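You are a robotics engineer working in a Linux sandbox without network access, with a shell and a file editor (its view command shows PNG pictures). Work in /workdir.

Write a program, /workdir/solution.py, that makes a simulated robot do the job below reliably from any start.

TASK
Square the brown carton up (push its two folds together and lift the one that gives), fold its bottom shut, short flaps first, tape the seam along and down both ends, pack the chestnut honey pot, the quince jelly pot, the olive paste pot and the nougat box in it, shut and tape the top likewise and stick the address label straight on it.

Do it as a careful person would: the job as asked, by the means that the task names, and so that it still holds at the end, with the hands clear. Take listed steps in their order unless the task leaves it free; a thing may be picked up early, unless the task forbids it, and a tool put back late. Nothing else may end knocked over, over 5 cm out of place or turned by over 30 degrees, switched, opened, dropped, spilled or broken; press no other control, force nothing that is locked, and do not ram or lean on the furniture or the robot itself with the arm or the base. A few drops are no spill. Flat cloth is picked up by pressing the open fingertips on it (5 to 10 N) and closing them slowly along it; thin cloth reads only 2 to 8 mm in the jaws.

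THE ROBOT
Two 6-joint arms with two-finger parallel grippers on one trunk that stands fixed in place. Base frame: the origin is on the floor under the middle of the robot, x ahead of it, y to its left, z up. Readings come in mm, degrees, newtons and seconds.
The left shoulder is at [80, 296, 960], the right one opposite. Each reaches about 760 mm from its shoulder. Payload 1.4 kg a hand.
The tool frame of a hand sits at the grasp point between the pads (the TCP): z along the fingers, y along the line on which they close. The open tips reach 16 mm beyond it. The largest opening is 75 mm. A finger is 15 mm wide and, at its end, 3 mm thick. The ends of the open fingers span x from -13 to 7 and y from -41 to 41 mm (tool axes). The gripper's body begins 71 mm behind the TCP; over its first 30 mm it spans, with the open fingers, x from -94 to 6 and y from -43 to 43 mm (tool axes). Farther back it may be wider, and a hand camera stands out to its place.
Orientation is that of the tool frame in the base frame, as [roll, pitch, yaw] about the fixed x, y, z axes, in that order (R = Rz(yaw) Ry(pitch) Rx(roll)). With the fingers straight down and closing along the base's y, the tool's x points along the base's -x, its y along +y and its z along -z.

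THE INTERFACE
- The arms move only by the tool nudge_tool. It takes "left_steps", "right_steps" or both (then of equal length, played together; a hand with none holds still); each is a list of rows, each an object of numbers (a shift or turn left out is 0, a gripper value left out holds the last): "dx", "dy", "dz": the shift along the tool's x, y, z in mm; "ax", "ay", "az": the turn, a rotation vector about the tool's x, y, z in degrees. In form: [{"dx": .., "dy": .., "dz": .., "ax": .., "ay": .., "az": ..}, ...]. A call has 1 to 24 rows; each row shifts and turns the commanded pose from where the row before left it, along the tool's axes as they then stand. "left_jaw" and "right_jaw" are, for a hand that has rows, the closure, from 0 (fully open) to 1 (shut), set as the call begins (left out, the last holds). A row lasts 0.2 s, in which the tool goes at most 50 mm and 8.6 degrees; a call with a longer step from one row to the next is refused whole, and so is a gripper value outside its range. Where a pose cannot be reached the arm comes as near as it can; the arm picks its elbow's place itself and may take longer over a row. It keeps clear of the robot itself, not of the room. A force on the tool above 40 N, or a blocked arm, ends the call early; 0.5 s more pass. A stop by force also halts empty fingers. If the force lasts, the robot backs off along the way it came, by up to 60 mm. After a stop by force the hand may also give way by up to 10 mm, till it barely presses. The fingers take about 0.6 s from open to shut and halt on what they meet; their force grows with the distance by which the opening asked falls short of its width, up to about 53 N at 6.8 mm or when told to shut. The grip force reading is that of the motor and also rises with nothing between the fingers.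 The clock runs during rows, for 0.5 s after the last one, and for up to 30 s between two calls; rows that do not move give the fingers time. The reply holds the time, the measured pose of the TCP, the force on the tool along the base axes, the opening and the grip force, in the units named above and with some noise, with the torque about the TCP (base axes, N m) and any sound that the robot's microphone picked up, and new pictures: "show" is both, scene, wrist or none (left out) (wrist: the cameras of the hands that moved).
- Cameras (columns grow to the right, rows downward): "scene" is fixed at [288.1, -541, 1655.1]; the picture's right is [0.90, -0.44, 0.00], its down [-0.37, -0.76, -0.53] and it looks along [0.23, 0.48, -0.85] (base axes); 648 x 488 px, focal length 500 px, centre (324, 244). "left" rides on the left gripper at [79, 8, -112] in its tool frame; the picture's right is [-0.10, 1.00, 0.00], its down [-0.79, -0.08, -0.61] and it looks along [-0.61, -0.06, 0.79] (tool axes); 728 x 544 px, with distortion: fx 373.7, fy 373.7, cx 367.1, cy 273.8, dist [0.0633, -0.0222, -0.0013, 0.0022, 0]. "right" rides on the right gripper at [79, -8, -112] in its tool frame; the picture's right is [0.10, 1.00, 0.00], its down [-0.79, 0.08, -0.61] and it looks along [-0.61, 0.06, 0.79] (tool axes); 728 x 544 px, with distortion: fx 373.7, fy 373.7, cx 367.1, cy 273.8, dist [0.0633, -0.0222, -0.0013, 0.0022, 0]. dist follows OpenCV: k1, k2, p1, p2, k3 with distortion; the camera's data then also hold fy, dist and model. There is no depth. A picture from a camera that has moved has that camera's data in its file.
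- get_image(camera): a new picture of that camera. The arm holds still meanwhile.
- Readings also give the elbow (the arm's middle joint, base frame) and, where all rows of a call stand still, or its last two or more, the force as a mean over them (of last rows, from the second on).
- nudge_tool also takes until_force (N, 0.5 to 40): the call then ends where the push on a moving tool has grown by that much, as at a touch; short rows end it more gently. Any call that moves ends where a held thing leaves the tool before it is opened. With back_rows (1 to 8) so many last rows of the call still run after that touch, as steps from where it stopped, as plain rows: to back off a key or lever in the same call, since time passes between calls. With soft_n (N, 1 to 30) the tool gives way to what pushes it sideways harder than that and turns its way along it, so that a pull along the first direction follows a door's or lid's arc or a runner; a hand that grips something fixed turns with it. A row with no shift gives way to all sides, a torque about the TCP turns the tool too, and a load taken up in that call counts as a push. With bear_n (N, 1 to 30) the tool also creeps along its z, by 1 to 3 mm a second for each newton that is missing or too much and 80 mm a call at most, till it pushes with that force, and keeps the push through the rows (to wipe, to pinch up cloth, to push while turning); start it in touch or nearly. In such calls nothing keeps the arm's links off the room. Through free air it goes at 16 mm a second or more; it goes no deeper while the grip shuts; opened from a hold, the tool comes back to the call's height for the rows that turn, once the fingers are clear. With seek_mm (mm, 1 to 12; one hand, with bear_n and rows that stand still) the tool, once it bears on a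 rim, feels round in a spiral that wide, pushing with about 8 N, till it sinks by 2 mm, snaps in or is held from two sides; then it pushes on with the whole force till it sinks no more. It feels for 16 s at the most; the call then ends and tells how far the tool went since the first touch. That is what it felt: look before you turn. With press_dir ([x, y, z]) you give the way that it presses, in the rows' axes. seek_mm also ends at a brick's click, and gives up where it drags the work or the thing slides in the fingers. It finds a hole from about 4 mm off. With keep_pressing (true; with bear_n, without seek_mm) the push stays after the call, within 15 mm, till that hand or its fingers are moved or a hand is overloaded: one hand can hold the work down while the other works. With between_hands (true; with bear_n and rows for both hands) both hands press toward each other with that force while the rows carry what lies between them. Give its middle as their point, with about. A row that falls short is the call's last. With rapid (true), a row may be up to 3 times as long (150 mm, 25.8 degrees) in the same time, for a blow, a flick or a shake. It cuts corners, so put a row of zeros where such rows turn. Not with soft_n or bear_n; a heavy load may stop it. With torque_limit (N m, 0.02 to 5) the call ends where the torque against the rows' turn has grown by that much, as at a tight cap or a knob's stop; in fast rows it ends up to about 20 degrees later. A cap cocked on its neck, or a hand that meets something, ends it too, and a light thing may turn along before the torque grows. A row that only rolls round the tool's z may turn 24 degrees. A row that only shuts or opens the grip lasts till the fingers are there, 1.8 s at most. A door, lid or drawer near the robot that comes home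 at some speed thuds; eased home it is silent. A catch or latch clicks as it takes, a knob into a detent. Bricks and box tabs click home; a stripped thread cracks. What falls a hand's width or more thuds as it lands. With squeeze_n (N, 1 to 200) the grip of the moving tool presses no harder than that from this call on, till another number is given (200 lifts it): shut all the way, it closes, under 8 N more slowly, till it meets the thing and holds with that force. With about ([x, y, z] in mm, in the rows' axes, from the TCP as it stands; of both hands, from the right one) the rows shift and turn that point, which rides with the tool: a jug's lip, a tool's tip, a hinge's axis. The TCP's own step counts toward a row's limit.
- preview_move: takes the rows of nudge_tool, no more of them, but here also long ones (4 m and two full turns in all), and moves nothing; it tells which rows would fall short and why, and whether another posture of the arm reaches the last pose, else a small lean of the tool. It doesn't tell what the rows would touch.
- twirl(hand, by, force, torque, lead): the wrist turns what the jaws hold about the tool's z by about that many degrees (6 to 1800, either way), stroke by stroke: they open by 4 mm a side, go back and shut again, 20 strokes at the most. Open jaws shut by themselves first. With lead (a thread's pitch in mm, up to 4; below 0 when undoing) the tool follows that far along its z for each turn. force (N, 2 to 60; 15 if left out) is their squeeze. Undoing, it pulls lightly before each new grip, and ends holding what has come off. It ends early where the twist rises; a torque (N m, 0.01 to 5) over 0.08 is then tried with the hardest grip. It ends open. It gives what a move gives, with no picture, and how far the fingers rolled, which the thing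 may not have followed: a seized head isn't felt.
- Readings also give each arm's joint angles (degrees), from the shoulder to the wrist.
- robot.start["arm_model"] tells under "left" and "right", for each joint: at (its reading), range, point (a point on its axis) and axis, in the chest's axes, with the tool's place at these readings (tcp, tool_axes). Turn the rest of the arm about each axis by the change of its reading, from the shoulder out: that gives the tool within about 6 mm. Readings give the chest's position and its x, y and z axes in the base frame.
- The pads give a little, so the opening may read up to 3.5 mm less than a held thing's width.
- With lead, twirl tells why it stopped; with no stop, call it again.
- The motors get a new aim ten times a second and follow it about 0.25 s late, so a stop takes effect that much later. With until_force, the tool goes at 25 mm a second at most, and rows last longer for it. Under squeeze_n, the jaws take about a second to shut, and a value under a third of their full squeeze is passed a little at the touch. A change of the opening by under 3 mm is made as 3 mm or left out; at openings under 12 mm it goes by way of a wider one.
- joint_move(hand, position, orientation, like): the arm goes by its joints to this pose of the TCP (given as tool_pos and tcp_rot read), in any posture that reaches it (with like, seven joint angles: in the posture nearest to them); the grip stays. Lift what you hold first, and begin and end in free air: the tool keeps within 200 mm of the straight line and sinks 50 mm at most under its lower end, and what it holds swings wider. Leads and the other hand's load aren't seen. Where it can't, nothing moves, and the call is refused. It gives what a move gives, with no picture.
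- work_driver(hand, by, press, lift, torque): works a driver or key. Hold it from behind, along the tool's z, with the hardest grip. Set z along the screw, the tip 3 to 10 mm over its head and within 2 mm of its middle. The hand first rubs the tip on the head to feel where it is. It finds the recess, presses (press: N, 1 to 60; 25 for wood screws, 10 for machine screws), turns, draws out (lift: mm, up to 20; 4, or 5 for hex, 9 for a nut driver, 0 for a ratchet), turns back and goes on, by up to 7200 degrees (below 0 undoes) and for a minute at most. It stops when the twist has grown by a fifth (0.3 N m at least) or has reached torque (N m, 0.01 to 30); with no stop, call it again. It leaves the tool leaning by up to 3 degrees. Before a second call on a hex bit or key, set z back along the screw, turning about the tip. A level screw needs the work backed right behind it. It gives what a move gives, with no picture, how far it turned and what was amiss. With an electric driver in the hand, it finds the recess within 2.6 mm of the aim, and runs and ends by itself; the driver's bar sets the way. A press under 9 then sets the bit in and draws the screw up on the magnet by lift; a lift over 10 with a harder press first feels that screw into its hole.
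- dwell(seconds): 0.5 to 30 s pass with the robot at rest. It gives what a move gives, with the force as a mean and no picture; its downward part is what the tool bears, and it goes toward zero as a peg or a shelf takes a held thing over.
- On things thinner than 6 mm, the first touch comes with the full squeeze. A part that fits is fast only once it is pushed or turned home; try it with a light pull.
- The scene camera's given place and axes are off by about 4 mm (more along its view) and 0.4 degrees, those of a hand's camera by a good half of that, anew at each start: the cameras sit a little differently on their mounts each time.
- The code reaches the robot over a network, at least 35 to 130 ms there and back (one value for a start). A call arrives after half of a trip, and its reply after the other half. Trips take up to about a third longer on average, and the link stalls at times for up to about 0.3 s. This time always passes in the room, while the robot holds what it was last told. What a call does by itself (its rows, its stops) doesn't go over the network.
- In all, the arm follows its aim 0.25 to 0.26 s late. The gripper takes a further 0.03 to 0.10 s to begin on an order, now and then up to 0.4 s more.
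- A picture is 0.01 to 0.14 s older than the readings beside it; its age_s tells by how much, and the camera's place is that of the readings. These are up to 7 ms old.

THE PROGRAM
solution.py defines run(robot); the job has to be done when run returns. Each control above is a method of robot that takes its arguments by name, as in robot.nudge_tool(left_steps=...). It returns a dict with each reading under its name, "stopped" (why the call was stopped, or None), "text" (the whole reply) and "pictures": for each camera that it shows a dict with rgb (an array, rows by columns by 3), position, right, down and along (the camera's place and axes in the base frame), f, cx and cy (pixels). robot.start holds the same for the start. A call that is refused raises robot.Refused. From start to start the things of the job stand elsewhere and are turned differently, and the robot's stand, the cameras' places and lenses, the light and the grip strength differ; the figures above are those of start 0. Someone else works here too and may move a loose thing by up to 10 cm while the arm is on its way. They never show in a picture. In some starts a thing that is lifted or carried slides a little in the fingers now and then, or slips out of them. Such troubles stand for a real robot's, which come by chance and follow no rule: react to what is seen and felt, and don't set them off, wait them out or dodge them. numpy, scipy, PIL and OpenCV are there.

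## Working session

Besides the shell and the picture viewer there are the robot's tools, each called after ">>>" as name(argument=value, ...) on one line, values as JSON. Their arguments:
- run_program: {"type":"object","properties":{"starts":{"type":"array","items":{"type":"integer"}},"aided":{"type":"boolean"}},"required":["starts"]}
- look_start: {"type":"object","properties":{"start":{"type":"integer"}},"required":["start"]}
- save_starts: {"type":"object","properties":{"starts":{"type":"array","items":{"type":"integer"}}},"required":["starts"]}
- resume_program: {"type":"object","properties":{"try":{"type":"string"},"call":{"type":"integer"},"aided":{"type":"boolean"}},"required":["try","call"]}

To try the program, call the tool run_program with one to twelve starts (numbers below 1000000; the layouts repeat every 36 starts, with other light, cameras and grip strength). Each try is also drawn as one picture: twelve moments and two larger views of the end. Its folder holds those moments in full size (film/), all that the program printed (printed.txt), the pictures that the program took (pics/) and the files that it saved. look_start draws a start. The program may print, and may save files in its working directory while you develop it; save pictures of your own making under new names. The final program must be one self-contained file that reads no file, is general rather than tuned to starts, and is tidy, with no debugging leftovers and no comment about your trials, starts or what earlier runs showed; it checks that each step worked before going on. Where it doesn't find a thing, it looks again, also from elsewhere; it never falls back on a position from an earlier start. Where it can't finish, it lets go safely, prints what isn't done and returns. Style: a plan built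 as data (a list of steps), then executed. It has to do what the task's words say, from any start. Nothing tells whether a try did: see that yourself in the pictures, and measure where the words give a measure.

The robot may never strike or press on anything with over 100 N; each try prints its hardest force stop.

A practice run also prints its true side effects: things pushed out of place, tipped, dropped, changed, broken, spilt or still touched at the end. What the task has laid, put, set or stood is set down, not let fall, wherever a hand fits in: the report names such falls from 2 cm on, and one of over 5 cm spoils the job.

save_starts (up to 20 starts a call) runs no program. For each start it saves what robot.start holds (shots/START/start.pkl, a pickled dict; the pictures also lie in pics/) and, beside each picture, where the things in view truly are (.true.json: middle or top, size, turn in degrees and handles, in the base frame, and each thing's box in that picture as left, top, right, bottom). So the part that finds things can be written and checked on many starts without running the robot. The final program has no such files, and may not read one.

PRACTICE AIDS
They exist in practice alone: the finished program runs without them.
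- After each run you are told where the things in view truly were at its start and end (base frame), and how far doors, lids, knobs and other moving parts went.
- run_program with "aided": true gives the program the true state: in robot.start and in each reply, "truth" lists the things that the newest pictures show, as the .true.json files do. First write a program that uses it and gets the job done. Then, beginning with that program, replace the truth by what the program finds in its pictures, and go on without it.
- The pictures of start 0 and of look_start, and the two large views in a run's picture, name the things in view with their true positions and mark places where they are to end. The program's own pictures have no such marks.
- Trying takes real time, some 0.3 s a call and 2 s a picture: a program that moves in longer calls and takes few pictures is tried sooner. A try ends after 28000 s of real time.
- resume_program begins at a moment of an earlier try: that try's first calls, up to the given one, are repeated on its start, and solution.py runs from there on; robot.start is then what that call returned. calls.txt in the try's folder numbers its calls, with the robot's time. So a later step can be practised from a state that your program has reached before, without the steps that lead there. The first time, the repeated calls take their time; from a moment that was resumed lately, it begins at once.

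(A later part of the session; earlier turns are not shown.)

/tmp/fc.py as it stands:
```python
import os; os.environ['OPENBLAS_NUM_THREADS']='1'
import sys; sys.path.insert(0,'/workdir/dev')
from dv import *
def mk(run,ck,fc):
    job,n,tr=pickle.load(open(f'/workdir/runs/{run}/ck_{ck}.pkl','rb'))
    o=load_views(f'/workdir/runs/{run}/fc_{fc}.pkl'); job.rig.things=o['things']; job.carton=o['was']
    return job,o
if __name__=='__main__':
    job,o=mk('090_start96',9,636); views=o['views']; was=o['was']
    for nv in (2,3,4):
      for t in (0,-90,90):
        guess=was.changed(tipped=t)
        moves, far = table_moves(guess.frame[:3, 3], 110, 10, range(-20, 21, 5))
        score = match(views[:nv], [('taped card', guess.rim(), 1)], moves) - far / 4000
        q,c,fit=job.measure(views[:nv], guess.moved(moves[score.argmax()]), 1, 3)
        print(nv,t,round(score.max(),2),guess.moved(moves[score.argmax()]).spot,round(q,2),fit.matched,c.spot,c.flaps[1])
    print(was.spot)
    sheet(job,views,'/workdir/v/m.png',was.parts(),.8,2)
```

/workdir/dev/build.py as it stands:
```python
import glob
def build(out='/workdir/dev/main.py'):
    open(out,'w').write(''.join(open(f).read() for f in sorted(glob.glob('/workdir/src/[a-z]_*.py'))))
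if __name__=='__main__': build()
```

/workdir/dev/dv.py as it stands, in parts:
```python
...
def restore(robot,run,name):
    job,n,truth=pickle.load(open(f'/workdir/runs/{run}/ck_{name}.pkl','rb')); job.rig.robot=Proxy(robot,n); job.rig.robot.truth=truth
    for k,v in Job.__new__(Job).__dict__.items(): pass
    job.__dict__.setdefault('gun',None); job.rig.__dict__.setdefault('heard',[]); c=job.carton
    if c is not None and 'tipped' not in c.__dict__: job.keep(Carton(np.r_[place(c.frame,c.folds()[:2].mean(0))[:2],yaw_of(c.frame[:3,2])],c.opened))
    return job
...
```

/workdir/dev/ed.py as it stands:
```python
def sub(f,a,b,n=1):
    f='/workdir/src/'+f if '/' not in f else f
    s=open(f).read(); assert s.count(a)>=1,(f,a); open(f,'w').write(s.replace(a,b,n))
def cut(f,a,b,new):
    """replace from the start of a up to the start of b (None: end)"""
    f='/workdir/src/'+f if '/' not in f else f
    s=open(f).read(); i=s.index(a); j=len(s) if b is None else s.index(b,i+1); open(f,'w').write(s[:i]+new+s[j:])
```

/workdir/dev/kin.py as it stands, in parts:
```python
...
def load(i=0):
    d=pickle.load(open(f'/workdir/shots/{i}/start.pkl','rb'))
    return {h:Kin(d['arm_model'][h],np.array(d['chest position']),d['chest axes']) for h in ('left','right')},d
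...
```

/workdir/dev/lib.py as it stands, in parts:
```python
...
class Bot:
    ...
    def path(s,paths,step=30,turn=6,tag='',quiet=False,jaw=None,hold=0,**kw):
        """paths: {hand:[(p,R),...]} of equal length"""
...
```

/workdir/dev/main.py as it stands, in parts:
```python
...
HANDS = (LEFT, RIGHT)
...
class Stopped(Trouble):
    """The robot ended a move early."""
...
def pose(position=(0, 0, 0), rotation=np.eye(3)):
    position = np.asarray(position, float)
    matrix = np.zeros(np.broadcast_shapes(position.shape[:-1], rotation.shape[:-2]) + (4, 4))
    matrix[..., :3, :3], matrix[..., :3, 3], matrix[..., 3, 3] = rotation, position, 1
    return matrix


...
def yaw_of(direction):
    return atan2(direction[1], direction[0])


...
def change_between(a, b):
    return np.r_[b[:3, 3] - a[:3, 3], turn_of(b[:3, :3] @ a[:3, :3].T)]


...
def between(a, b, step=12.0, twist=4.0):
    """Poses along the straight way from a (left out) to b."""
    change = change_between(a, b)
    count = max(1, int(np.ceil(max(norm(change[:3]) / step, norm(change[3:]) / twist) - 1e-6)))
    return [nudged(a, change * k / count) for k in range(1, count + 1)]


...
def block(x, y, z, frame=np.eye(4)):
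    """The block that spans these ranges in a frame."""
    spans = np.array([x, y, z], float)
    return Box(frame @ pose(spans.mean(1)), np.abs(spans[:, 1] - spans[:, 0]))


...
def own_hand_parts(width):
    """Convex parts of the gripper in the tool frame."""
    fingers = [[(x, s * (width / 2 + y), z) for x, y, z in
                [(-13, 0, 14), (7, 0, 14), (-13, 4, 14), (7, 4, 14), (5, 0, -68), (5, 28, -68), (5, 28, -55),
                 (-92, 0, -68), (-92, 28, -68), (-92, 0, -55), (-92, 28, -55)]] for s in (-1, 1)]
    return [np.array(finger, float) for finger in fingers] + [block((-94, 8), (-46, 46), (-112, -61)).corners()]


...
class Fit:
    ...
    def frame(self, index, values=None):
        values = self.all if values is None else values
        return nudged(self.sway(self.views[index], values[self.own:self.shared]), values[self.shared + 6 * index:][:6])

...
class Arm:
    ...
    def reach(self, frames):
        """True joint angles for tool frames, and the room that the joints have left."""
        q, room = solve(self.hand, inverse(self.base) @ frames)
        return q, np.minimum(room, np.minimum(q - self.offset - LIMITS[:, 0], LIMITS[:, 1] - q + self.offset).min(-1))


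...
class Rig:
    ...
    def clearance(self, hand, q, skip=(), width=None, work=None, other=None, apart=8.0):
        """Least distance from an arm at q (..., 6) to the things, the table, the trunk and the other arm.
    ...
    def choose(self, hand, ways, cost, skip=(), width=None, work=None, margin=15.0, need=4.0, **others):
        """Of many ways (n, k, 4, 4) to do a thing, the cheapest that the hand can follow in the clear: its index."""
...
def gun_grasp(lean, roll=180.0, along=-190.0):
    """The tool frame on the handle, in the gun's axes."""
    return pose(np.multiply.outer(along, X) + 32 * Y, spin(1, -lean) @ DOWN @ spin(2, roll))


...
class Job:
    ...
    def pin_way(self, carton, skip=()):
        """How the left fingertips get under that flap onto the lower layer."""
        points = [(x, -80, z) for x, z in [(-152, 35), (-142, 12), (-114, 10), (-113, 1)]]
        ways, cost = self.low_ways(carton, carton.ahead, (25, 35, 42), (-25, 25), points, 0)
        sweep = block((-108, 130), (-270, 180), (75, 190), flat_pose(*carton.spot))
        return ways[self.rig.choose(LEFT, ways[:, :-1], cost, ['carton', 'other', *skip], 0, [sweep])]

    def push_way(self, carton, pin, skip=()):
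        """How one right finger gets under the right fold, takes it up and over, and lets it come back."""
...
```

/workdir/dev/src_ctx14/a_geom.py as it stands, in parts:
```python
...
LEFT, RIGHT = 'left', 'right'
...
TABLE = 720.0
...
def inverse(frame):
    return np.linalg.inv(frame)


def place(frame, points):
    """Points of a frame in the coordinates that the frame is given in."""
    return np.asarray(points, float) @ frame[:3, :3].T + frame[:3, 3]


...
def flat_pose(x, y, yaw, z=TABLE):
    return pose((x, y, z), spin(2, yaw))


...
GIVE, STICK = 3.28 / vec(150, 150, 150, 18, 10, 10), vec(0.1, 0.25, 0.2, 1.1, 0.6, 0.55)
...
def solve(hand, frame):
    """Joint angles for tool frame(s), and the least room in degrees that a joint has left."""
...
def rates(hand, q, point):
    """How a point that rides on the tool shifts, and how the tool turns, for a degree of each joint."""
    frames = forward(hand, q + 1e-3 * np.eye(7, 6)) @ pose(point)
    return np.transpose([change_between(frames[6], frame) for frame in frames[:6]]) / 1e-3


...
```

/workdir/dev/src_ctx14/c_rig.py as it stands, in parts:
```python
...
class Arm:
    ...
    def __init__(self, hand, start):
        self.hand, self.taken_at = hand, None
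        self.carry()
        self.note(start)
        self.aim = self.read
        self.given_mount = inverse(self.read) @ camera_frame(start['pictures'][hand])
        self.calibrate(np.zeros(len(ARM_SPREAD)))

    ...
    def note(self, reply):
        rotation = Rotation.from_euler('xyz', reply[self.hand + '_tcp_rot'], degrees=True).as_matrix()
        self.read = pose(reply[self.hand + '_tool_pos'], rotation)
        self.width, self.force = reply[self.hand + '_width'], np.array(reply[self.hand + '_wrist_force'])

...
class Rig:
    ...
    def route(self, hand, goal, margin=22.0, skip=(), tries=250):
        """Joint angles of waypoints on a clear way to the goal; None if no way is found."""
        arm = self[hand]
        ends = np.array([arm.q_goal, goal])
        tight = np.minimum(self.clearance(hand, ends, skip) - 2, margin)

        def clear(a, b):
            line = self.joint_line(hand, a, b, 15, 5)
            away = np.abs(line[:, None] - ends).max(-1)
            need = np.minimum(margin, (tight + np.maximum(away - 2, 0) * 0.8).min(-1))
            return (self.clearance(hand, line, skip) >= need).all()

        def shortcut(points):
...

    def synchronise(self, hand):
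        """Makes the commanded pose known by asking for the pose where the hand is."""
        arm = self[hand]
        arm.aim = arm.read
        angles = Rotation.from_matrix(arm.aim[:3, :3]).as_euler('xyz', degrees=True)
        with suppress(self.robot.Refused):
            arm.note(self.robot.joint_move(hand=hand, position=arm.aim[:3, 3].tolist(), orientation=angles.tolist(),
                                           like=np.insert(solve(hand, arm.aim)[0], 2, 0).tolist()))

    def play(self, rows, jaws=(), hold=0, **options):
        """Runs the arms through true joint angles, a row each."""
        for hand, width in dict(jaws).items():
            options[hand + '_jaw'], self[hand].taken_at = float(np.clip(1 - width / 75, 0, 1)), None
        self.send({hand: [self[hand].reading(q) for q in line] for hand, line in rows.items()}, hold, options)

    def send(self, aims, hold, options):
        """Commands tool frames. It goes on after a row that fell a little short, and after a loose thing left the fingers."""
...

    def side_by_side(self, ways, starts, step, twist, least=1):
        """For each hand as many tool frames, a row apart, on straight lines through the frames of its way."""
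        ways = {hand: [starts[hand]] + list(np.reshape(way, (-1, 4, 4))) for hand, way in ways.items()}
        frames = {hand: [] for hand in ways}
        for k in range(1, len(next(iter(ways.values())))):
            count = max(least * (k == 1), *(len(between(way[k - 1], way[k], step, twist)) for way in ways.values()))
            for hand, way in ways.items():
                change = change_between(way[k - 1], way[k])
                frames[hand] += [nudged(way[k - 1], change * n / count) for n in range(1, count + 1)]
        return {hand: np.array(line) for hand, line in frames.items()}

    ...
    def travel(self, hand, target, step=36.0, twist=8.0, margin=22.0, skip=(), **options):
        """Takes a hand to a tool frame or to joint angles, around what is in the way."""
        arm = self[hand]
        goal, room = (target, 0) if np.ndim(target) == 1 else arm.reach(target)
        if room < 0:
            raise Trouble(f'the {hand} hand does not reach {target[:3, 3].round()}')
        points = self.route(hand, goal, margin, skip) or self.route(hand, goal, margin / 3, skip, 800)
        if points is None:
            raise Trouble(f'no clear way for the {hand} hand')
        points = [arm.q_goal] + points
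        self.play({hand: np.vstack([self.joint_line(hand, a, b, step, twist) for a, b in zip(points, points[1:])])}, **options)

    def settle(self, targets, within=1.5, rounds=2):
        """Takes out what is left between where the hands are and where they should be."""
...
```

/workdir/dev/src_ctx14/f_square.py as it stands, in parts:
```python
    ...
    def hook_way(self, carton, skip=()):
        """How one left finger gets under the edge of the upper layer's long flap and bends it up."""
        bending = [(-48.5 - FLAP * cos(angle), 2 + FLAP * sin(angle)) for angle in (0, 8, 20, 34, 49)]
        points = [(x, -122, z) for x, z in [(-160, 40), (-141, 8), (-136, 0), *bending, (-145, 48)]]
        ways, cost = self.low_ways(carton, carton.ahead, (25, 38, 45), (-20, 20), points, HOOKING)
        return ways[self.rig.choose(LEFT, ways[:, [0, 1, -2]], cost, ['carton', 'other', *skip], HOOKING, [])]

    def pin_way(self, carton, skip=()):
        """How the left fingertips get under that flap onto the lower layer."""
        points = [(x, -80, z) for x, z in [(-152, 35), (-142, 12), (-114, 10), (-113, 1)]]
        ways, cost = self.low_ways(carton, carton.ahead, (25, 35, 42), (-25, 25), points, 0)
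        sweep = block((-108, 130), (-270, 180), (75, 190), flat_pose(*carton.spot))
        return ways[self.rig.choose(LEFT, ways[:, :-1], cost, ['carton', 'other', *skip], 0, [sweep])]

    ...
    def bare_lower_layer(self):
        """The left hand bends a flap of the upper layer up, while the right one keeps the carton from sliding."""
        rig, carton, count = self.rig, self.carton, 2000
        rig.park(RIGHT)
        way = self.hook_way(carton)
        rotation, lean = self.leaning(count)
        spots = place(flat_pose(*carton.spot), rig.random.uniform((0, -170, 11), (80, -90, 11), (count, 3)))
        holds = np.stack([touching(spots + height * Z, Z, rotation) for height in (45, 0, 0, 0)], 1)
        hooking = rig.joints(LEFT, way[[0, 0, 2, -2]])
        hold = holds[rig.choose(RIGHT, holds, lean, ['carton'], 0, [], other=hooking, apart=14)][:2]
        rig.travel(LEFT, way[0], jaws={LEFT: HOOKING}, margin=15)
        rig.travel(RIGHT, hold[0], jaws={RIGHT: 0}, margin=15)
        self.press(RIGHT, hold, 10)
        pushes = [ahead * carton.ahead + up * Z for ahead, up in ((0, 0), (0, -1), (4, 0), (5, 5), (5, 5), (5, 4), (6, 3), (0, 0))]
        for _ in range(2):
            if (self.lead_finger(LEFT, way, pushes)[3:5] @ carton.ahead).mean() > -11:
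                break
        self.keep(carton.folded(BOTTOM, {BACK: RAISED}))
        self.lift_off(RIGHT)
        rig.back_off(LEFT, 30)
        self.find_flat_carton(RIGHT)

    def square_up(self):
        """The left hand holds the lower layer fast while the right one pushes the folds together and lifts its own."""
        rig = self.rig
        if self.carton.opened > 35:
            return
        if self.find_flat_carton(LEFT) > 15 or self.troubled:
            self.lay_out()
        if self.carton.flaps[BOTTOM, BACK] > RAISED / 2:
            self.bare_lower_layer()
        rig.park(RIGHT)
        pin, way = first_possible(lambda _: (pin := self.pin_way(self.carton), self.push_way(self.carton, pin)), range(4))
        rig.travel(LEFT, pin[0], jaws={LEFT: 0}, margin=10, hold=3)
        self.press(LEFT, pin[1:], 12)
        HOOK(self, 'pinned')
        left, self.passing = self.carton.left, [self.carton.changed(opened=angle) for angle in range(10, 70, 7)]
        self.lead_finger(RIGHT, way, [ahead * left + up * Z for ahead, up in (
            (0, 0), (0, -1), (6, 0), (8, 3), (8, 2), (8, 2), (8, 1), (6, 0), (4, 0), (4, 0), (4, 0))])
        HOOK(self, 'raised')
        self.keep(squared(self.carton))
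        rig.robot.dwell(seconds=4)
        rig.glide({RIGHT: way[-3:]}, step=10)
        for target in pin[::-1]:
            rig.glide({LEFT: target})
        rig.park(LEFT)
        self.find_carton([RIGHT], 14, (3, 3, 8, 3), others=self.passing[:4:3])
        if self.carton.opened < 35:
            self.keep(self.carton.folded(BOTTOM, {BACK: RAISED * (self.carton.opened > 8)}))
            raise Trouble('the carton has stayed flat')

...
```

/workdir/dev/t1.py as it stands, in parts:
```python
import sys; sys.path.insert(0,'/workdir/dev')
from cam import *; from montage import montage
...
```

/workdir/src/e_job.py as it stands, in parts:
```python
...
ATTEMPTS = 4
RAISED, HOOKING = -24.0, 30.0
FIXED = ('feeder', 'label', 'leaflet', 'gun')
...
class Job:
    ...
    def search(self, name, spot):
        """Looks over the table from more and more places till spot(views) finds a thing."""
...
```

```bash
cd /workdir; grep -n "STICK\|GIVE\|^TIP" src/a_geom.py; cat > /tmp/t4.py <<'E'
exec(open('/tmp/fc.py').read().split("if __name__")[0])
for r in (91,78,73,102,96):
    job,n,tr=pickle.load(open(f'/workdir/runs/090_start{r}/ck_2.pkl','rb')); c=job.carton; F=flat_pose(*c.spot)
    pin=job.pin_way(c); w=job.push_way(c,pin); a=job.rig[RIGHT]
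    q=a.reach(w)[0]
    print(r,'pin z',pin[-1,:3,2]@F[:3,:3]*100,'x',pin[-1,:3,0]@F[:3,:3]*100,' push z',w[1,:3,2]@F[:3,:3]*100,'x',w[1,:3,0]@F[:3,:3]*100,'q',q[1].round())
    P=np.vstack(own_hand_parts(0)); L=place(inverse(F)@pin[-1],P); print('   pin front',L[L[:,2]>60][:,0].max().round())
    for k in (1,2,3):
        J=rates(RIGHT,q[k],0*Z); tau=np.sign(q[k]-q[k-1])*STICK/GIVE
        print('   fric',np.linalg.solve(J.T,-tau)[:3]@F[:3,:3],'low',[round(float(place(w[k],p)[:,2].min()-TABLE)) for p in own_hand_parts(30)],job.rig.clearance(RIGHT,q[k],['carton','other'],30,[]).round())
E
python /tmp/t4.py
```

```text
217:TIP, TIP_HALF = vec(0, 0, 14), vec(7.5, 1.5, 2)
218:GIVE, STICK = 3.28 / vec(150, 150, 150, 18, 10, 10), vec(0.1, 0.25, 0.2, 1.1, 0.6, 0.55)
91 pin z [ 53.   -3.7 -84.7] x [ 0.  99.9 -4.4]  push z [  6.2  44.2 -89.5] x [-99.8  -0.   -6.9] q [-31.  37. 118.  32.  65. -24.]
   pin front -112.0
   fric [ 1.1 -2.4  3.2] low [8, 23, 63] 7.0
   fric [ 1.2 -2.4  3.2] low [0, 15, 55] 2.0
   fric [ 3.9 -3.8 -0.9] low [0, 15, 55] 2.0
78 pin z [ 51.7  -6.6 -85.3] x [-0.  99.7 -7.7]  push z [ -2.3  59.7 -80.2] x [-100.     0.     2.8] q [-24.  38. 125.  26.  55. -12.]
   pin front -110.0
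   fric [ 1.6 -2.7  3.4] low [8, 28, 50] 18.0
   fric [ 1.7 -2.7  3.3] low [0, 20, 42] 15.0
   fric [ 4.2 -3.6 -1.4] low [0, 20, 42] 16.0
73 pin z [ 57.4   0.1 -81.9] x [ -0.  100.    0.1]  push z [ -4.9  42.6 -90.4] x [-99.9  -0.    5.5] q [-15.  47. 100.  43.  67. -16.]
   pin front -117.0
   fric [ 1.7 -2.   2.7] low [8, 22, 60] 28.0
   fric [ 1.8 -2.   2.7] low [0, 14, 52] 20.0
   fric [ 5.1 -3.2 -0.9] low [0, 14, 52] 20.0
102 pin z [ 57.8   0.2 -81.6] x [ -0.  100.    0.3]  push z [-26.2  68.8 -67.7] x [-93.2  -0.   36.1] q [-25.  47. 122.  32.  46.   2.]
   pin front -117.0
   fric [-2.5 -1.7  3.7] low [4, 25, 8] 15.0
   fric [-2.4 -1.8  3.8] low [-4, 17, 0] 7.0
   fric [ 4.8 -3.4 -1.9] low [-4, 17, 0] 7.0
96 pin z [ 50.9  -2.7 -86.1] x [ -0.  100.   -3.1]  push z [ -4.1  62.9 -77.6] x [-99.9   0.    5.2] q [-36.  48. 105.  49.  57. -31.]
   pin front -109.0
   fric [ 1.2 -2.7  2.7] low [8, 29, 45] 19.0
   fric [ 1.3 -2.7  2.7] low [0, 21, 37] 18.0
   fric [ 3.9 -4.5 -1.2] low [0, 21, 37] 18.0
```

```bash
cd /workdir; cat > /tmp/e.py <<'E'
import sys; sys.path.insert(0,'/workdir/dev')
from ed import *
sub('e_job.py','RAISED, HOOKING = -24.0, 30.0','RAISED, HOOKING = -32.0, 30.0')
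sub('f_square.py','(0, 8, 20, 34, 49)]','(0, 8, 20, 34, 49, 64)]')
sub('f_square.py','*bending, (-145, 48)]]','*bending, (-140, 56)]]')
sub('f_square.py','(5, 4), (6, 3), (0, 0))]','(5, 4), (6, 3), (6, 2), (0, 0))]')
sub('f_square.py','sweep = block((-108, 130)','sweep = block((-111, 130)')
sub('f_square.py','''            (0, 0), (0, -1), (6, 0), (8, 3)''','''            (0, -0.1), (0, -1), (6, 0), (8, 3)''')
E
python /tmp/e.py; W=200 dev/lg.sh 090_start85 22 40; grep -n "gun\|^turn" runs/090_start85/log.txt | cut -c1-220 | head -12; W=200 dev/lg.sh 090_start78 2 40; cat src/h_goods.py src/d_things.py
```

```text
>> 22 lay the gun back 3085s
 grasp [7.9 -5. 5.9 -0.5 -0.1 -0.1] 22.0
 grasp [7.9 -6.7 5. -0.4 -0.2 0.1] 22.0
 grasp [8.5 -8.4 7. -0.5 -0.2 0. ] 22.0
RETRY the gun is not back in its place
 #933 v3 fit [429.3 -131.6 -145.6] o90 B[90 90 90 90] T[90 90 90 90] q0.83/177
 grasp [7. -6.9 5.3 -0.4 -0.4 0.1] 22.0
 grasp [8. -7.1 5.6 -0.1 -0.1 0.2] 22.0
 grasp [5.2 -4.5 3.4 -0.1 0.2 0.5] 22.0
RETRY the gun is not back in its place
 #985 v3 fit [429.2 -131.8 -145.6] o90 B[90 90 90 90] T[90 90 90 90] q0.87/207
 grasp [8.4 -9.6 7.4 -0.5 -0.3 0.2] 22.0
 grasp [4.1 -5. 2.7 0.2 0.3 0.3] 22.0
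 grasp [8. -6.5 5.3 -0.6 -0.4 0.2] 22.0
RETRY the gun is not back in its place
 #1037 v3 fit [429. -132.2 -145.6] o90 B[90 90 90 90] T[90 90 90 90] q0.85/191
 grasp [5.8 -4.8 3.7 -0.2 -0. 0.3] 22.0
 grasp [11.2 -12.1 9.4 -0.9 -0.6 -0. ] 22.0
 grasp [11.6 -12.5 9.4 -0.8 -0.4 -0.1] 22.0
RETRY the gun is not back in its place
22 lay the gun back: Trouble('the gun is not back in its place') @attempt
 [fail] #1087 C[357,-172,772] y125 t90 lw90 bT90 fT90 lT90 rT90
140:turn [-12.9  15.1   0.    0.    0.   15. ] 116.0
189:   [end] #459 bB90 fB90 lB90 rB90 C[479,-89,851] y121 t90 lw90 !red tape gun[442,-584,749] y35 t0 bT0 lT1 rT1
376:   [end] #883 C[357,-172,772] y125 t90 lw90 !red tape gun[438,-586,749] y34 t0 bT90 fT90 lT90 rT90
378:>> 22 lay the gun back 3085s
382:RETRY the gun is not back in its place
387:RETRY the gun is not back in its place
392:RETRY the gun is not back in its place
397:RETRY the gun is not back in its place
398:22 lay the gun back: Trouble('the gun is not back in its place') @attempt
>> 2 lay the carton out 144s
right [14.6 9.2 19.6] [338.1 -108.9 885.7] [91.2 17.5 -37.2] [35. -24.1 -90.5]
slide [411. -75.7 6.9] [459.7 -66. -15. ] 34
olive paste pot [21.1 29. 0.3] 0.0 0 1
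gone 17
olive paste pot [22.7 18. 2.1] -1.0 0 1
gone 17
olive paste pot [35.3 18.8 0.1] -0.0 0 1
gone 17
olive paste pot [34.8 24.1 0.4] -1.0 0 1
gone 12
olive paste pot [33. 33.7 0.5] -5.0 0 1
gone 13
olive paste pot [39.5 34.2 0.7] -4.0 0 1
gone 16
RETRY the olive paste pot does not stay where it is seen
right [17.4 9.2 19.7] [350.3 -72.3 885.7] [91.1 18.1 -37. ] [35.5 -24.8 -90.1]
slide [411. -75.7 6.9] [463.3 -61.8 -15.3] 34
olive paste pot [35.8 34.5 0.8] 0.0 0 1
gone 9
 grasp [0.7 1.3 -0.1 0.4 0.3 -0.1] 0.7
RETRY the olive paste pot is not in the fingers
right [15.8 9.2 19.7] [343.2 -93.2 885.7] [91.2 17.5 -37.1] [35.2 -24.5 -90.3]
slide [411. -75.7 6.9] [461.5 -63.5 -15.4] 33
olive paste pot [37.3 34.3 0.3] -2.0 0 1
gone 17
olive paste pot [18.4 22.9 0.4] 1.0 0 1
gone 17
olive paste pot [43.6 25.7 0.8] -6.0 0 1
gone 17
olive paste pot [26.1 24.3 2. ] 3.0 0 1
gone 19
olive paste pot [14.4 20.2 0.6] -1.0 0 1
gone 14
olive paste pot [32.4 16. 1.7] -17.0 0 1
gone 150
RETRY the olive paste pot does not stay where it is seen
right [15.8 9.2 19.2] [345.9 -99.9 885.7] [91.1 15.5 -38.2] [31.3 -18.8 -93.1]
slide [411. -75.7 6.9] [461.2 -68.9 -12. ] 32
left [16.2 22.7 0. ] [369.2 -63.2 747. ] [0.1 -0. -100. ] [0.1 -0. -100. ]

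    # ---- the goods

    def spot(self, name, views, about, reach):
        return spot_good(name, views, about, reach, self.screens(name, 'leaflet', 'unknown'))

    def find_good(self, name, views=()):
        """Looks for a good where it stood, then farther around and from more places. Tells how far it has gone."""
        rig, (was,) = self.rig, self.rig.things[name]
        views, middle = [rig.picture('scene'), *views], was.frame[:3, 3]
        found = self.spot(name, views, middle, 12) if len(views) > 1 else None
        if found is None:
            self.views = [view for sight in (-Z, vec(.8, -.2, -1)) if (view := rig.look(LEFT, middle, sight, 380))]
            self.views.append(rig.picture('scene'))
            found = self.search(name, lambda seen: self.spot(name, seen, middle, 50 * len(seen)))
        rig.things[name] = [found]
        return norm(found.corners()[:, None] - was.corners()).min(1).max()

    def work_area(self):
        return [block((-130, 135), (-100, 140), (0, 0), pose(np.r_[middle, 0], axes(Z, SEAM))).corners()
                for middle in (self.bench, self.packing)]

    def set_aside(self, name, outlines=()):
        """Stands a good where the left hand gets at it with ease, clear of these outlines and of the work."""
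        rig, count = self.rig, 4000
        spots = rig.random.uniform((max(self.front + 50, 250), 50, 0), (600, self.side - 45, 0), (count, 1, 3))
        room = np.min([apart(spots, outline) for outline in [*outlines, *self.work_area()]], 0)
        others = np.min([apart(spots, corners) for corners in self.screens(name, 'carton', 'gun')], 0)
        away, yaws = (spots[:, 0] - shoulder_axis(LEFT))[:, :2], rig.random.uniform(-180, 180, count)
        cost = (np.maximum(110 - room, 0) ** 2 / 40 + np.maximum(75 - others, 0) ** 2 / 15
                + 0.1 * np.abs(norm(away) - 370) + 0.2 * np.abs(wrap(yaws, 180)) * (name == NOUGAT))
        targets = pose(spots[:, 0], spin(2, yaw_of(away.T) + yaws)) @ good_at(name, 0, 0).frame
        self.carry(name, targets, cost, [95 * Z, 30 * Z, 5 * Z, -1 * Z])
        print('aside', name, rig.things[name][0].frame[:2, 3])

    def make_room(self, outlines=()):
        """Sets aside the goods that stand in these outlines or where the carton is to be worked on."""
        for _ in range(8):
            names = [name for name in self.loose for outline in [*outlines, *self.work_area()]
                     if apart(self.rig.things[name][0].corners(), outline) < 18]
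            if not names:
                return
            first_possible(lambda name: self.set_aside(name, outlines), list(dict.fromkeys(names + self.loose)))

    def carrying(self, name, targets, cost, descent):
        """The left hand's way from over a good to the best of the targets; also its grip, its width and that target."""
        rig, count, (body,) = self.rig, len(targets), self.rig.things[name]
        sideways = unit(np.cross(body.frame[:3, 3] - shoulder_axis(LEFT), Z))

        def gripped(axis):
            tilt, stretch = rig.random.uniform(-45, 45, count), rig.random.choice([0, 0, 10, 20], count)
            grips = pose((body.half[2] - 14) * Z, spin(2, 90 - 90 * axis) @ DOWN @ spin(1, tilt))
            turns = rig.random.choice([0, 180], count) if name == NOUGAT else rig.random.uniform(0, 360, count)
            starts = body.frame @ pose(rotation=spin(2, turns)) @ grips
            above = pose(starts[:, :3, 3] + 70 * Z, turn(np.outer(stretch, sideways)) @ starts[:, :3, :3])
            lean = np.minimum(-28 - tilt, 0)
            ends = [shifted(targets @ grips, by) @ pose(rotation=spin(1, lean * ramp(by[2], 70, 190))) for by in descent]
            ways = np.stack([above, starts] + ends, 1)
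            k = rig.choose(LEFT, ways, cost + 0.1 * np.abs(tilt) + 0.5 * stretch, [name], 2 * body.half[axis] + 6)
            print(name, rig.chosen, tilt[k].round(), stretch[k], axis)
            return ways[k], grips[k], 2 * body.half[axis], targets[k]
        return first_possible(gripped, (1, 0))

    def reach_for(self, name, *where):
        """Brings the left hand over a good, and fits its way of carrying to where the good is seen from there."""
        rig = self.rig
        for _ in range(6):
            (body,), (way, *rest) = rig.things[name], self.carrying(name, *where)
            rig.travel(LEFT, way[0], jaws={LEFT: 75}, margin=15, hold=2)
            gone = self.find_good(name, [rig.picture(LEFT)])
            print('gone', round(gone))
            if gone < 12:
                change = change_between(body.frame, rig.things[name][0].frame)
                twist = wrap(change[5], 180) * (name == NOUGAT) * Z
                way[:2] = shifted(turned(way[:2], twist, body.frame[:3, 3]), change[:3])
                return way, *rest
        raise Trouble(f'the {name} does not stay where it is seen')

    def carry(self, name, targets, cost, descent):
        """Takes a good and stands it at one of the targets, coming down through the given offsets."""
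        rig, (way, grip, width, target) = self.rig, self.reach_for(name, targets, cost, descent)
        (body,) = rig.things[name]
        if abs(self.grasp(LEFT, way[0], way[1], width + 20, 10 if name == NOUGAT else 25) - width + 2) > 4:
            raise Trouble(f'the {name} is not in the fingers')
        rig[LEFT].carry(name, type(body)(inverse(grip), 2 * body.half).balls(16))
        rig.move({LEFT: way[0]}, step=12)
        rig.travel(LEFT, way[2], step=28, twist=7, margin=18)
        rig.guide(LEFT, 0 * Z)
        for frame in way[2:]:
            off = rig.glide({LEFT: frame}, step=12)
        print('off', off[LEFT], rig[LEFT].force)
        rig[LEFT].carry()
        rig.things[name] = [type(body)(target, 2 * body.half)]
        rig.grip(LEFT, width + 9, hold=4)
        rig.glide({LEFT: way[-3:1:-1]}, step=16)

    def pack(self, name):
        random, carton, count = self.rig.random, self.carton, 4000
        if self.troubled and not self.inside(name):
            self.find_good(name)
        along = carton.outward(self.sides()[0])
        across, (u, v) = np.cross(along, Z), SLOTS[name]
        spot, slide = carton.frame[:3, 3] + u * along + v * across, along * 16 * (name != NOUGAT)
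        yaws = yaw_of(-along) + random.uniform(-1, 1, count) * (6 if name == NOUGAT else 16)
        targets = good_at(name, *spot[:2], 0, TABLE + 6).frame @ pose(rotation=spin(2, yaws))
        descent = [(25 - u) * along - v * across + 195 * Z, slide + 100 * Z, slide + 50 * Z, slide + 6 * Z, 0 * Z]
        try:
            if not self.inside(name):
                self.carry(name, targets, 0, descent)
        except NoRoom:
            first_possible(self.set_aside, self.loose)
            self.carry(name, targets, 0, descent)
        self.loose.remove(name)

    def inside(self, name):
        return (np.abs(inverse(self.carton.frame) @ self.rig.things[name][0].frame)[:2, 3] < (LENGTH / 2, WIDTH / 2)).all()

    def check_goods(self):
        """Looks into the carton for the top of each good; packs what is found elsewhere."""
        rig, views = self.rig, []
        for hand in HANDS:
            views += filter(None, [rig.look(hand, self.carton.frame[:3, 3], -Z, 330)])
            rig.park(hand)
            print('inside', np.array([top_shows(name, views, rig.things[name][0].frame) for name in GOODS]) * 10)
            self.loose = [name for name in GOODS if top_shows(name, views, rig.things[name][0].frame) < 0.3]
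            if not self.loose:
                return
        name = self.loose[0]
        self.find_good(name)
        self.pack(name)
        raise Trouble(f'the {name} does not show in the carton')


# ---------------------------------------------------------------- the tape gun

# Own axes: from the roller's middle, x from the handle to the roller, z up as it lies on the table.
ROLLER, GUN_HEIGHT = 12.0, 29.0
GUN_MIDDLE = pose((-141, 50, 0))
GUN_OUTLINE = np.vstack([drum(-104.5, 59, 54, [0], 12), drum(0, 0, ROLLER, [0], 6), [(-294, 32, 0)]])
HANDLE = block((-294, -166), (22, 42), (-16, 16))


def gun_shape(frame):
    return {'tape': [place(frame, drum(-104.5, 59, 54, (-24, 24)))],
            'red': [place(frame, drum(-104.5, 59, 37, (24, 25))), HANDLE.moved(frame).corners()]}


def gun_boxes(frame):
    roll = [Box(frame @ flat_pose(-104.5, 59, yaw, 0), (104, 60, 58)) for yaw in (0, 60, 120)]
    return roll + [HANDLE.moved(frame), block((-100, 12), (-12, 28), (-29, 25), frame),
                   block((-177, -100), (5, 45), (-29, -25), frame)]


def gun_balls(frame):
    balls = ([(x, y, z, 28) for x, y, z in drum(-104.5, 59, 28, [0], 6)] + [(x, 32, 0, 17) for x in range(-280, -160, 28)]
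             + [(x, y, z, 14) for x, y in ((0, 0), (-22, 14), (-50, 12)) for z in (-14, 14)])
    return np.c_[place(frame, np.array(balls)[:, :3]), np.array(balls)[:, 3]]


def gun_grasp(lean, roll=180.0, along=-190.0):
    """The tool frame on the handle, in the gun's axes."""
    return pose(np.multiply.outer(along, X) + 32 * Y, spin(1, -lean) @ DOWN @ spin(2, roll))


GUN_HOLD = gun_grasp(15)
GUN_IN_HAND = inverse(GUN_HOLD)


def gun_at(point, way, lean):
    """The gun with its roller at a point, set to roll along a level way, its handle leaning ahead from upright."""
    return pose(point, axes(np.cross(Z, way), -Z) @ spin(2, lean))


def spot_gun(views):
    """The frame of the gun that lies on the table; None if it does not show."""
    hub = pose((-104.5, 59, 0))
    frames = table_moves(vec(450, -300, TABLE), 450, 8)[0] @ flat_pose(450, -300, 0, TABLE + GUN_HEIGHT)
    score = match(views, [('red', drum(0, 0, 25, [25], 8), 0.5), ('tape', drum(0, 0, 46, [24], 12), 0.5)], frames)
    frames = frames[score.argmax()] @ pose(rotation=spin(2, np.arange(0.0, 360, 3))) @ inverse(hub)
    turned_score = match(views, [('red', [(x, 32, 16) for x in range(-285, -170, 12)], 1)], frames)
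    if min(score.max(), turned_score.max()) < 0.55:
        return None
    guess = frames[turned_score.argmax()]
    fit = Fit(lambda v: gun_shape(flat_pose(*v, guess[2, 3])), [*guess[:2, 3], yaw_of(guess[:3, 0])], (12, 12, 4), views, 16)
    return flat_pose(*fit.values, guess[2, 3]) if fit.quality > 0.4 else None


# ---------------------------------------------------------------- the goods

HONEY, QUINCE, OLIVE, NOUGAT = GOODS = ('chestnut honey pot', 'quince jelly pot', 'olive paste pot', 'nougat box')
TINTS = {HONEY: ('yellow', 'tape'), QUINCE: ('white', 'red'), OLIVE: ('table', 'olive'), NOUGAT: ('blue', 'blue')}
SLOTS = {HONEY: (-79, 16), QUINCE: (-32, -16), OLIVE: (15, 16), NOUGAT: (76, -21)}


def good_at(name, x, y, yaw=0.0, floor=TABLE):
    kind, size = (Box, (60, 40, 70)) if name == NOUGAT else (Drum, (52, 52, 66))
    return kind(flat_pose(x, y, yaw, floor + size[2] / 2), size)


def good_shape(name, frame):
    if name == NOUGAT:
        return {'blue': [Box(frame, (60, 40, 70)).corners()]}
    lid = place(frame, drum(0, 0, 24, (22, 33)))
    return {'other': [place(frame, drum(0, 0, 26, (-29, 17))), lid], TINTS[name][0]: [lid]}


def top_shows(name, views, frame):
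    """How well the top of a good shows at about this frame: 1 at best."""
    return match(views, [(TINTS[name][0], drum(0, 0, 14, [33], 8), 1)], table_moves(frame[:3, 3], 25, 5)[0] @ frame).max()


def lid_rim(view, frame, reach=36):
    """Where near a frame a pot has to stand for an edge to show all round its lid; and the share that shows."""
    middles = (table_moves(frame[:3, 3], reach, 1.2)[0] @ frame)[:, None, :3, 3]
    rings = np.array([middles + drum(0, 0, radius, [33], 36) for radius in (22.3, 25.7)])
    inner, outer = np.stack([view.at(view.colours[..., k], view.project(rings)) for k in range(3)], -1)
    share = (np.tanh(norm((inner - outer) * (12, 6, 6))) * view.sees(rings[1])).mean(1)
    return share.max(), *middles[share.argmax(), 0, :2]


def spot_good(name, views, about, reach, screens):
    """A good that stands within reach of a place; None if it does not show there."""
    (top, side), ring = TINTS[name], drum(0, 0, 22, (-22, 6), 12)
    frames = table_moves(about, reach, 6)[0] @ good_at(name, *about[:2]).frame
    frames = frames[np.all([apart(frames[:, None, :3, 3], corners) > 0 for corners in screens if corners[:, 2].min() < TABLE + 30]
                           + [frames[:, 0, 3] > 0], 0)]
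    score = match(views, [(top, drum(0, 0, 17, [33], 8), 0.35), (side, np.c_[ring, unit(ring * (1, 1, 0))], 0.65)], frames)
    if score.max(initial=0) < 0.45:
        return None
    frame = frames[score.argmax()]
    if name == NOUGAT:
        frames = table_moves(frame[:3, 3], 15, 3, range(0, 180, 6))[0] @ frame
        inside = [(x, y, z) for x in (-25, 0, 25) for y in (-15, 15) for z in (-30, 35)]
        frame = frames[match(views, [('blue', inside, 1)], frames).argmax()]
    fit = Fit(lambda v: good_shape(name, good_at(name, *v).frame), [*frame[:2, 3], yaw_of(frame[:3, 0])], (8, 8, 10),
              views, 16, {'other': screens}, gap=5)
    found = good_at(name, *fit.values)
    if name == OLIVE:
        share, *middle = max((lid_rim(view, found.frame) for view in views if view.camera in HANDS), default=[0])
        return good_at(name, *middle) if share > 0.85 else found
    return found


# ---------------------------------------------------------------- the table and the leaflet on it

def table_edge(views, outward, distances, along):
    """How far out in a direction the table shows."""
    points = np.outer(distances, outward)[:, None] + np.outer(along, np.abs(np.cross(outward, Z))) + TABLE * Z
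    bare = sum(view.sample('table', points) for view in views) > 0.5 * sum(view.sees(points) * 1 for view in views)
    return distances[bare.mean(1) > 0.25].max(initial=distances[0])


def spot_leaflet(views, edge):
    """Blocks for the leaflet that stands like a tent behind the carton; None if it does not show."""
    middle = vec(edge + 450, -250, TABLE)
    frames = table_moves(middle, 250, 10, range(-24, 25, 3))[0] @ pose(middle)
    marks = [('white', [(4, y, 10) for y in range(-195, 196, 65)], 0.5),
             ('table', [(-12, y, 0) for y in range(-195, 196, 130)] + [(10, -228, 0), (10, 228, 0)], 0.5)]
    score = match(views, marks, frames)
    frame = frames[score.argmax()]
    if score.max() > 0.65:
        return [block((-4, 120), (-218, 218), (0, 305), frame @ pose(rotation=spin(1, 18)))]
    return None


# ---------------------------------------------------------------- the label

# Own axes: from the middle of the edge that stands out of the feeder, x along the label, z up.
LABEL_HEIGHT = 75.0
LABEL = block((0, 115), (-38, 38), (-0.2, 0))
FEEDER = [block((33, 142), (-59, 59), (-LABEL_HEIGHT, -1)), block((24, 33), (-50, 50), (-6, -1))]


def label_shape(values):
    return {'white': [LABEL.moved(flat_pose(*values)).corners()]}


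def spot_label(views):
    """The frame of the label on its feeder; None if it does not show."""
    middle = vec(560, 100, TABLE + LABEL_HEIGHT)
    frames = table_moves(middle, 330, 8, range(-56, 57, 8))[0] @ pose(middle - 70 * X)
    around = [(x, y, 0) for x in (50, 75, 100, 128) for y in (-49, 49)] + [(128, y, 0) for y in (-20, 20)]
    score = match(views, [('white', [(x, y, 0) for x in (8, 40, 75, 105) for y in (-30, 30)], 0.5), ('dark', around, 0.5)],
                  frames)
    if score.max() < 0.6:
        return None
    guess = frames[score.argmax()]
    fit = Fit(label_shape, [*guess[:2, 3], yaw_of(guess[:3, 0]), middle[2]], (12, 12, 6, 2), views, 16, gap=7)
    return flat_pose(*fit.values) if fit.quality > 0.5 else None
```

```bash
cd /workdir; sed -n '138,146p;330,382p' runs/090_start85/log.txt | cut -c1-190 | grep -v "row "; cat > /tmp/t5.py <<'E'
exec(open('/tmp/fc.py').read().split("if __name__")[0])
for ck in (1,9,21):
    job,n,tr=pickle.load(open(f'/workdir/runs/090_start85/ck_{ck}.pkl','rb'))
    t=[t for k,t in tr.items() if 'gun' in k][0]
    print(ck,t['centre'],t['yaw'],(job.gun@GUN_MIDDLE)[:3,3],yaw_of(job.gun[:3,0]),job.gun_home is not None and ((job.gun_home@GUN_MIDDLE)[:3,3],yaw_of(job.gun_home[:3,0])))
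for f in (933,985,1037):
    o=pickle.load(open(f'/workdir/runs/090_start85/fc_{f}.pkl','rb')); t=[t for k,t in o['truth'].items() if 'gun' in k][0]; print(f,t['centre'],t['yaw'])
E
python /tmp/t5.py; ls runs/090_start85 | tr '\n' ' ' | sed 's/[cf][kc]_[0-9]*.pkl//g'
```

```text
left [34.8 16.2  0.6] [368.5 -19.  860.5] [ 49.9 -58.2 -64.2] [ 58.4 -49.7 -64.2]
   #352 v2 fit [ 410.4 -139.8 -149.9] o90 B[50 86 49 84] T[0 3 1 1] q0.88/74
turn [-12.9  15.1   0.    0.    0.   15. ] 116.0
   grasp [ 1.   1.4 -0.4  0.2 -0.2 -0.2] 22.0
   grasp [-0.9 -1.1  1.3 -0.5  0.5  0.1] 21.8
left [35.1 24.6  0.1] [363.9 -57.9 961.2] [ 28.4 -50.  -81.8] [ 28.4 -50.  -81.8]
   feel [5.8 8.6 8.9 9.1 9.2] -4.527087782606698
   feel [6.7 7.4 7.6 8.2 8.3] -7.684043235869199
  #858 heard: snap
rips 17 0 1
   #876 v2 fit [ 428.5 -132.4 -145.4] o90 B[90 90 90 90] T[90 90 90 90] q0.89/110
tape seen left 0.92
tape seen right 0.92
   [end] #883 C[357,-172,772] y125 t90 lw90 !red tape gun[438,-586,749] y34 t0 bT90 fT90 lT90 rT90
== 21 call 883 t1628.2
>> 22 lay the gun back 3085s
   grasp [ 7.9 -5.   5.9 -0.5 -0.1 -0.1] 22.0
   grasp [ 7.9 -6.7  5.  -0.4 -0.2  0.1] 22.0
   grasp [ 8.5 -8.4  7.  -0.5 -0.2  0. ] 22.0
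RETRY the gun is not back in its place
1 [454.0, -594.0, 749.0] 20.0 [ 453.3 -599.1  749. ] 19.264745394781986 False
9 [442.0, -584.0, 749.0] 35.0 [ 440.1 -587.9  749. ] 35.101712604933574 (array([ 453.5, -599.6,  749. ]), np.float64(19.317479348188986))
21 [438.0, -586.0, 749.0] 34.0 [ 440.5 -590.1  749. ] 34.05934516259185 (array([ 453.5, -599.6,  749. ]), np.float64(19.317479348188986))
933 [422.0, -633.0, 749.0] -1.0
985 [426.0, -656.0, 749.0] 24.0
1037 [416.0, -627.0, 749.0] -3.0
calls.txt                                                   film.png log.txt printed.txt solution.py taped_454.pkl taped_457.pkl taped_878.pkl taped_881.pkl 
```

```bash
cd /workdir; grep -n "STOP\|out of reach\|short" runs/090_start85/log.txt | cut -c1-200; cat > /tmp/t5.py <<'E'
exec(open('/tmp/fc.py').read().split("if __name__")[0])
for ck in (8,9,20,21):
    job,n,tr=pickle.load(open(f'/workdir/runs/090_start85/ck_{ck}.pkl','rb'))
    print(ck,[change_between(a.read,a.aim) for a in job.rig.arms.values()],job.rig[RIGHT].q)
rig=job.rig; self=job; goal=job.gun_home; random=rig.random; count=2000
for _ in range(3):
    lean, along = random.uniform(-35, 35, count), random.uniform(-270, -195, count)
    grips = gun_grasp(lean, random.choice([0, 180], count), along)
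    ways = np.array([self.gun, self.gun, *between(self.gun, goal, 30, 12), goal]) @ grips[:, None]
    ways[:, [0, -1]] = ways[:, [0, -1]] @ pose(-55 * Z)
    k=rig.choose(RIGHT, ways, 0.5 * np.abs(lean) + 0.3 * np.abs(along + 215), ['gun'], 55, [])
    print(lean[k],along[k],rig[RIGHT].reach(ways[k])[0][[0,1,-2]].round())
E
python /tmp/t5.py; sed -n '884,905p' runs/090_start85/calls.txt | tr '\n' ';'; grep -n joint_move runs/090_start85/calls.txt | tr '\n' ';'
```

```text
42:  STOP#157 stopped in row 9 (right hand): the held thing left the tool; the commanded pose is now the measured one
68:>> 6 lean a short bottom flap in 571s
75:>> 7 fold the short bottom flaps down 624s
94:   [shortL] #262 bB-17 fB-0 lB27 rB82 C[485,-86,851] y124 t90 lw87 fT1 rT1
105:   [shorts] #274 bB-18 fB-2 lB97 rB97 C[486,-83,851] y124 t90 lw88 bT0 rT1
248:>> 17 raise the short top flaps 2047s
261:>> 18 lean a short top flap in 2157s
268:>> 19 fold the short top flaps down 2225s
287:   [shortL] #731 bB90 fB90 lB90 C[346,-160,772] y123 t90 lw90 bT-0 fT1 lT27 rT86
298:   [shorts] #743 bB90 fB90 lB90 C[346,-160,772] y123 t90 lw90 bT-0 fT1 lT98 rT98
363:  #852 right hand out of reach, approached as far as the arm can: row 3 (row 3: the arm would meet the robot's body; short by 4.0 mm and 0.0 degrees)
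8 [array([-2. ,  1.5, -2.4,  0.3,  0.2,  0.5]), array([-2. ,  1.3,  0.6,  0.5,  0. ,  1. ])] [-14.7 -17.2 112.9  70.   54.1  53.9]
9 [array([ 0.5, -1.4, -1.8, -0.4,  0.2,  0.3]), array([ 1.7, -5.4,  2.4, -1.7, -0.3,  1.5])] [-25.  -15.1 110.6  72.4  89.    1.8]
20 [array([-2.5,  2. , -2.5,  0.2,  0.3,  0.5]), array([-1.6,  1.8,  1.4,  0. , -0.1,  1. ])] [-16.1 -20.7 133.5  52.9  51.7  60.1]
21 [array([-3. ,  1. , -1.6,  0.3,  0.5, -0.3]), array([ 36. ,  -5.5, -57.3,   4.9,   2.3,   5. ])] [-24.6 -22.2 101.3  83.9  94.9   4.1]
-0.017360283448034863 -216.05695912732975 [[-42.  57.  63.  62.  91. -76.]
 [-43.  61.  66.  53.  91. -77.]
 [-42.  63.  63.  55.  91. -62.]]
-0.5566598150253981 -215.39543973646045 [[-42.  57.  62.  62.  91. -76.]
 [-42.  62.  66.  54.  91. -76.]
 [-42.  64.  62.  56.  91. -62.]]
0.21712124911003627 -217.94198286393853 [[-43.  56.  63.  62.  90. -77.]
 [-43.  61.  66.  53.  90. -77.]
 [-43.  63.  63.  55.  91. -62.]]
884 1628.3 s get_image;885 1631.6 s nudge_tool;886 1631.6 s get_image;887 1633.7 s nudge_tool;888 1636.7 s nudge_tool;889 1637.8 s nudge_tool;890 1639.1 s nudge_tool;891 1640.3 s nudge_tool;892 1643.5 s nudge_tool;893 1645.7 s nudge_tool;894 1646.7 s nudge_tool;895 1647.5 s nudge_tool;896 1649.2 s nudge_tool;897 1650.4 s nudge_tool;898 1650.5 s get_image;899 1652.5 s nudge_tool;900 1652.6 s get_image;901 1654.4 s nudge_tool;902 1657.4 s nudge_tool;903 1658.6 s nudge_tool;904 1659.8 s nudge_tool;905 1661.0 s nudge_tool;1:1 0.9 s joint_move;2:2 1.7 s joint_move;158:158 260.7 s joint_move;159:159 261.4 s joint_move;853:853 1563.8 s joint_move;
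```

```bash
cd /workdir; cat > /tmp/e.py <<'E'
import sys; sys.path.insert(0,'/workdir/dev')
from ed import *
sub('c_rig.py','self.hand, self.taken_at = hand, None','self.hand, self.taken_at, self.aim_known = hand, None, False')
cut('c_rig.py','    def synchronise(','    def play(','''    def synchronise(self, hand):
        """Where the commanded pose is only guessed at, makes it known by asking for the pose where the hand is."""
        arm = self[hand]
        if not arm.aim_known:
            angles = Rotation.from_matrix(arm.read[:3, :3]).as_euler('xyz', degrees=True)
            with suppress(self.robot.Refused):
                reply = self.robot.joint_move(hand=hand, position=arm.read[:3, 3].tolist(), orientation=angles.tolist(),
                                              like=np.insert(solve(hand, arm.read)[0], 2, 0).tolist())
                arm.aim, arm.aim_known = arm.read, True
                arm.note(reply)

''')
cut('c_rig.py','''                for hand in HANDS:
                    self.synchronise(hand)
                slid =''','''    def side_by_side(''','''                slid = re.search(r'row (?P<row>\\d+) \\((?P<hand>\\w+) hand.*left the tool', reply['stopped'] or '')
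                short = re.search(r'(?P<hand>\\w+) hand out of reach.*\\(row (?P<row>\\d+):.*short by (?P<by>\\d+)', reply['text'])
                cause = slid if reply['stopped'] else short
                done = first + int(cause['row']) if cause else 0
                for hand, arm in self.arms.items():
                    arm.aim, arm.aim_known = aims[hand][done] if cause and not slid else arm.read, False
                    self.synchronise(hand)
                if not cause or (self[slid['hand']].taken_at is not None if slid else int(short['by']) > 12):
                    raise Stopped(reply['stopped'] or 'an arm has fallen short')
                if not slid:
                    aims[short['hand']][done] = self[short['hand']].aim
                return self.send({hand: frames[done:] for hand, frames in aims.items()}, 0, options)

''')
sub('c_rig.py','''        arm = self[hand]
        goal, room = (target, 0)''','''        arm = self[hand]
        self.synchronise(hand)
        goal, room = (target, 0)''')
sub('c_rig.py','''for a, b in zip(points, points[1:])])}, **options)
''','''for a, b in zip(points, points[1:])])}, **options)
        self.synchronise(hand)
''')
sub('e_job.py','''        for hand in HANDS:
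            rig.synchronise(hand)
''','')
sub('/workdir/dev/dv.py',"    for k,v in Job.__new__(Job).__dict__.items(): pass\n","    for a in job.rig.arms.values(): a.__dict__.setdefault('aim_known',True)\n")
E
python /tmp/e.py; python dev/build.py; cat > /tmp/t5.py <<'E'
exec(open('/tmp/fc.py').read().split("if __name__")[0])
for ck in (0,1,2):
    job,n,tr=pickle.load(open(f'/workdir/runs/090_start78/ck_{ck}.pkl','rb'))
    for g in GOODS: print(ck,n,g,tr[g]['centre'],g in job.rig.things and job.rig.things[g][0].frame[:2,3])
print(job.rig.casts)
E
python /tmp/t5.py;  W=200 dev/lg.sh 090_start78 2 60 | tail -7; python - <<'E'
import cv2; im=cv2.imread('/workdir/runs/090_start78/film.png'); print(im.shape)
E
```

```text
0 42 chestnut honey pot [348.0, 302.0, 753.0] False
0 42 quince jelly pot [247.0, 133.0, 753.0] False
0 42 olive paste pot [396.0, 142.0, 753.0] False
0 42 nougat box [561.0, 283.0, 755.0] False
1 57 chestnut honey pot [348.0, 302.0, 753.0] [345.7 297.7]
1 57 quince jelly pot [247.0, 133.0, 753.0] [242.6 129.1]
1 57 olive paste pot [396.0, 142.0, 753.0] [392.4 136.2]
1 57 nougat box [561.0, 283.0, 755.0] [561.  278.7]
2 138 chestnut honey pot [348.0, 302.0, 753.0] [345.7 297.7]
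2 138 quince jelly pot [247.0, 133.0, 753.0] [242.6 129.1]
2 138 olive paste pot [394.0, 217.0, 753.0] [385.  212.9]
2 138 nougat box [561.0, 283.0, 755.0] [561.  278.7]
{'scene': array([ 0. , -0.1,  4.8]), 'right': array([ 0. , -0.1,  4.8]), 'left': array([ 0.1, -0.1,  4.9])}
RETRY the olive paste pot does not stay where it is seen
right [15.8 9.2 19.2] [345.9 -99.9 885.7] [91.1 15.5 -38.2] [31.3 -18.8 -93.1]
slide [411. -75.7 6.9] [461.2 -68.9 -12. ] 32
left [16.2 22.7 0. ] [369.2 -63.2 747. ] [0.1 -0. -100. ] [0.1 -0. -100. ]
right [34.5 20.4 0. ] [441.3 -234.6 747. ] [-0. 0. -100.] [-0. 0. -100.]
 [end] #138 bB0 fB0 lB0 rB-0 lw2 !olive paste [394,217,753] y69 t0 bT0 fT0 lT0 rT-0
== 2 call 138 t219.2
(1000, 1280, 3)
```

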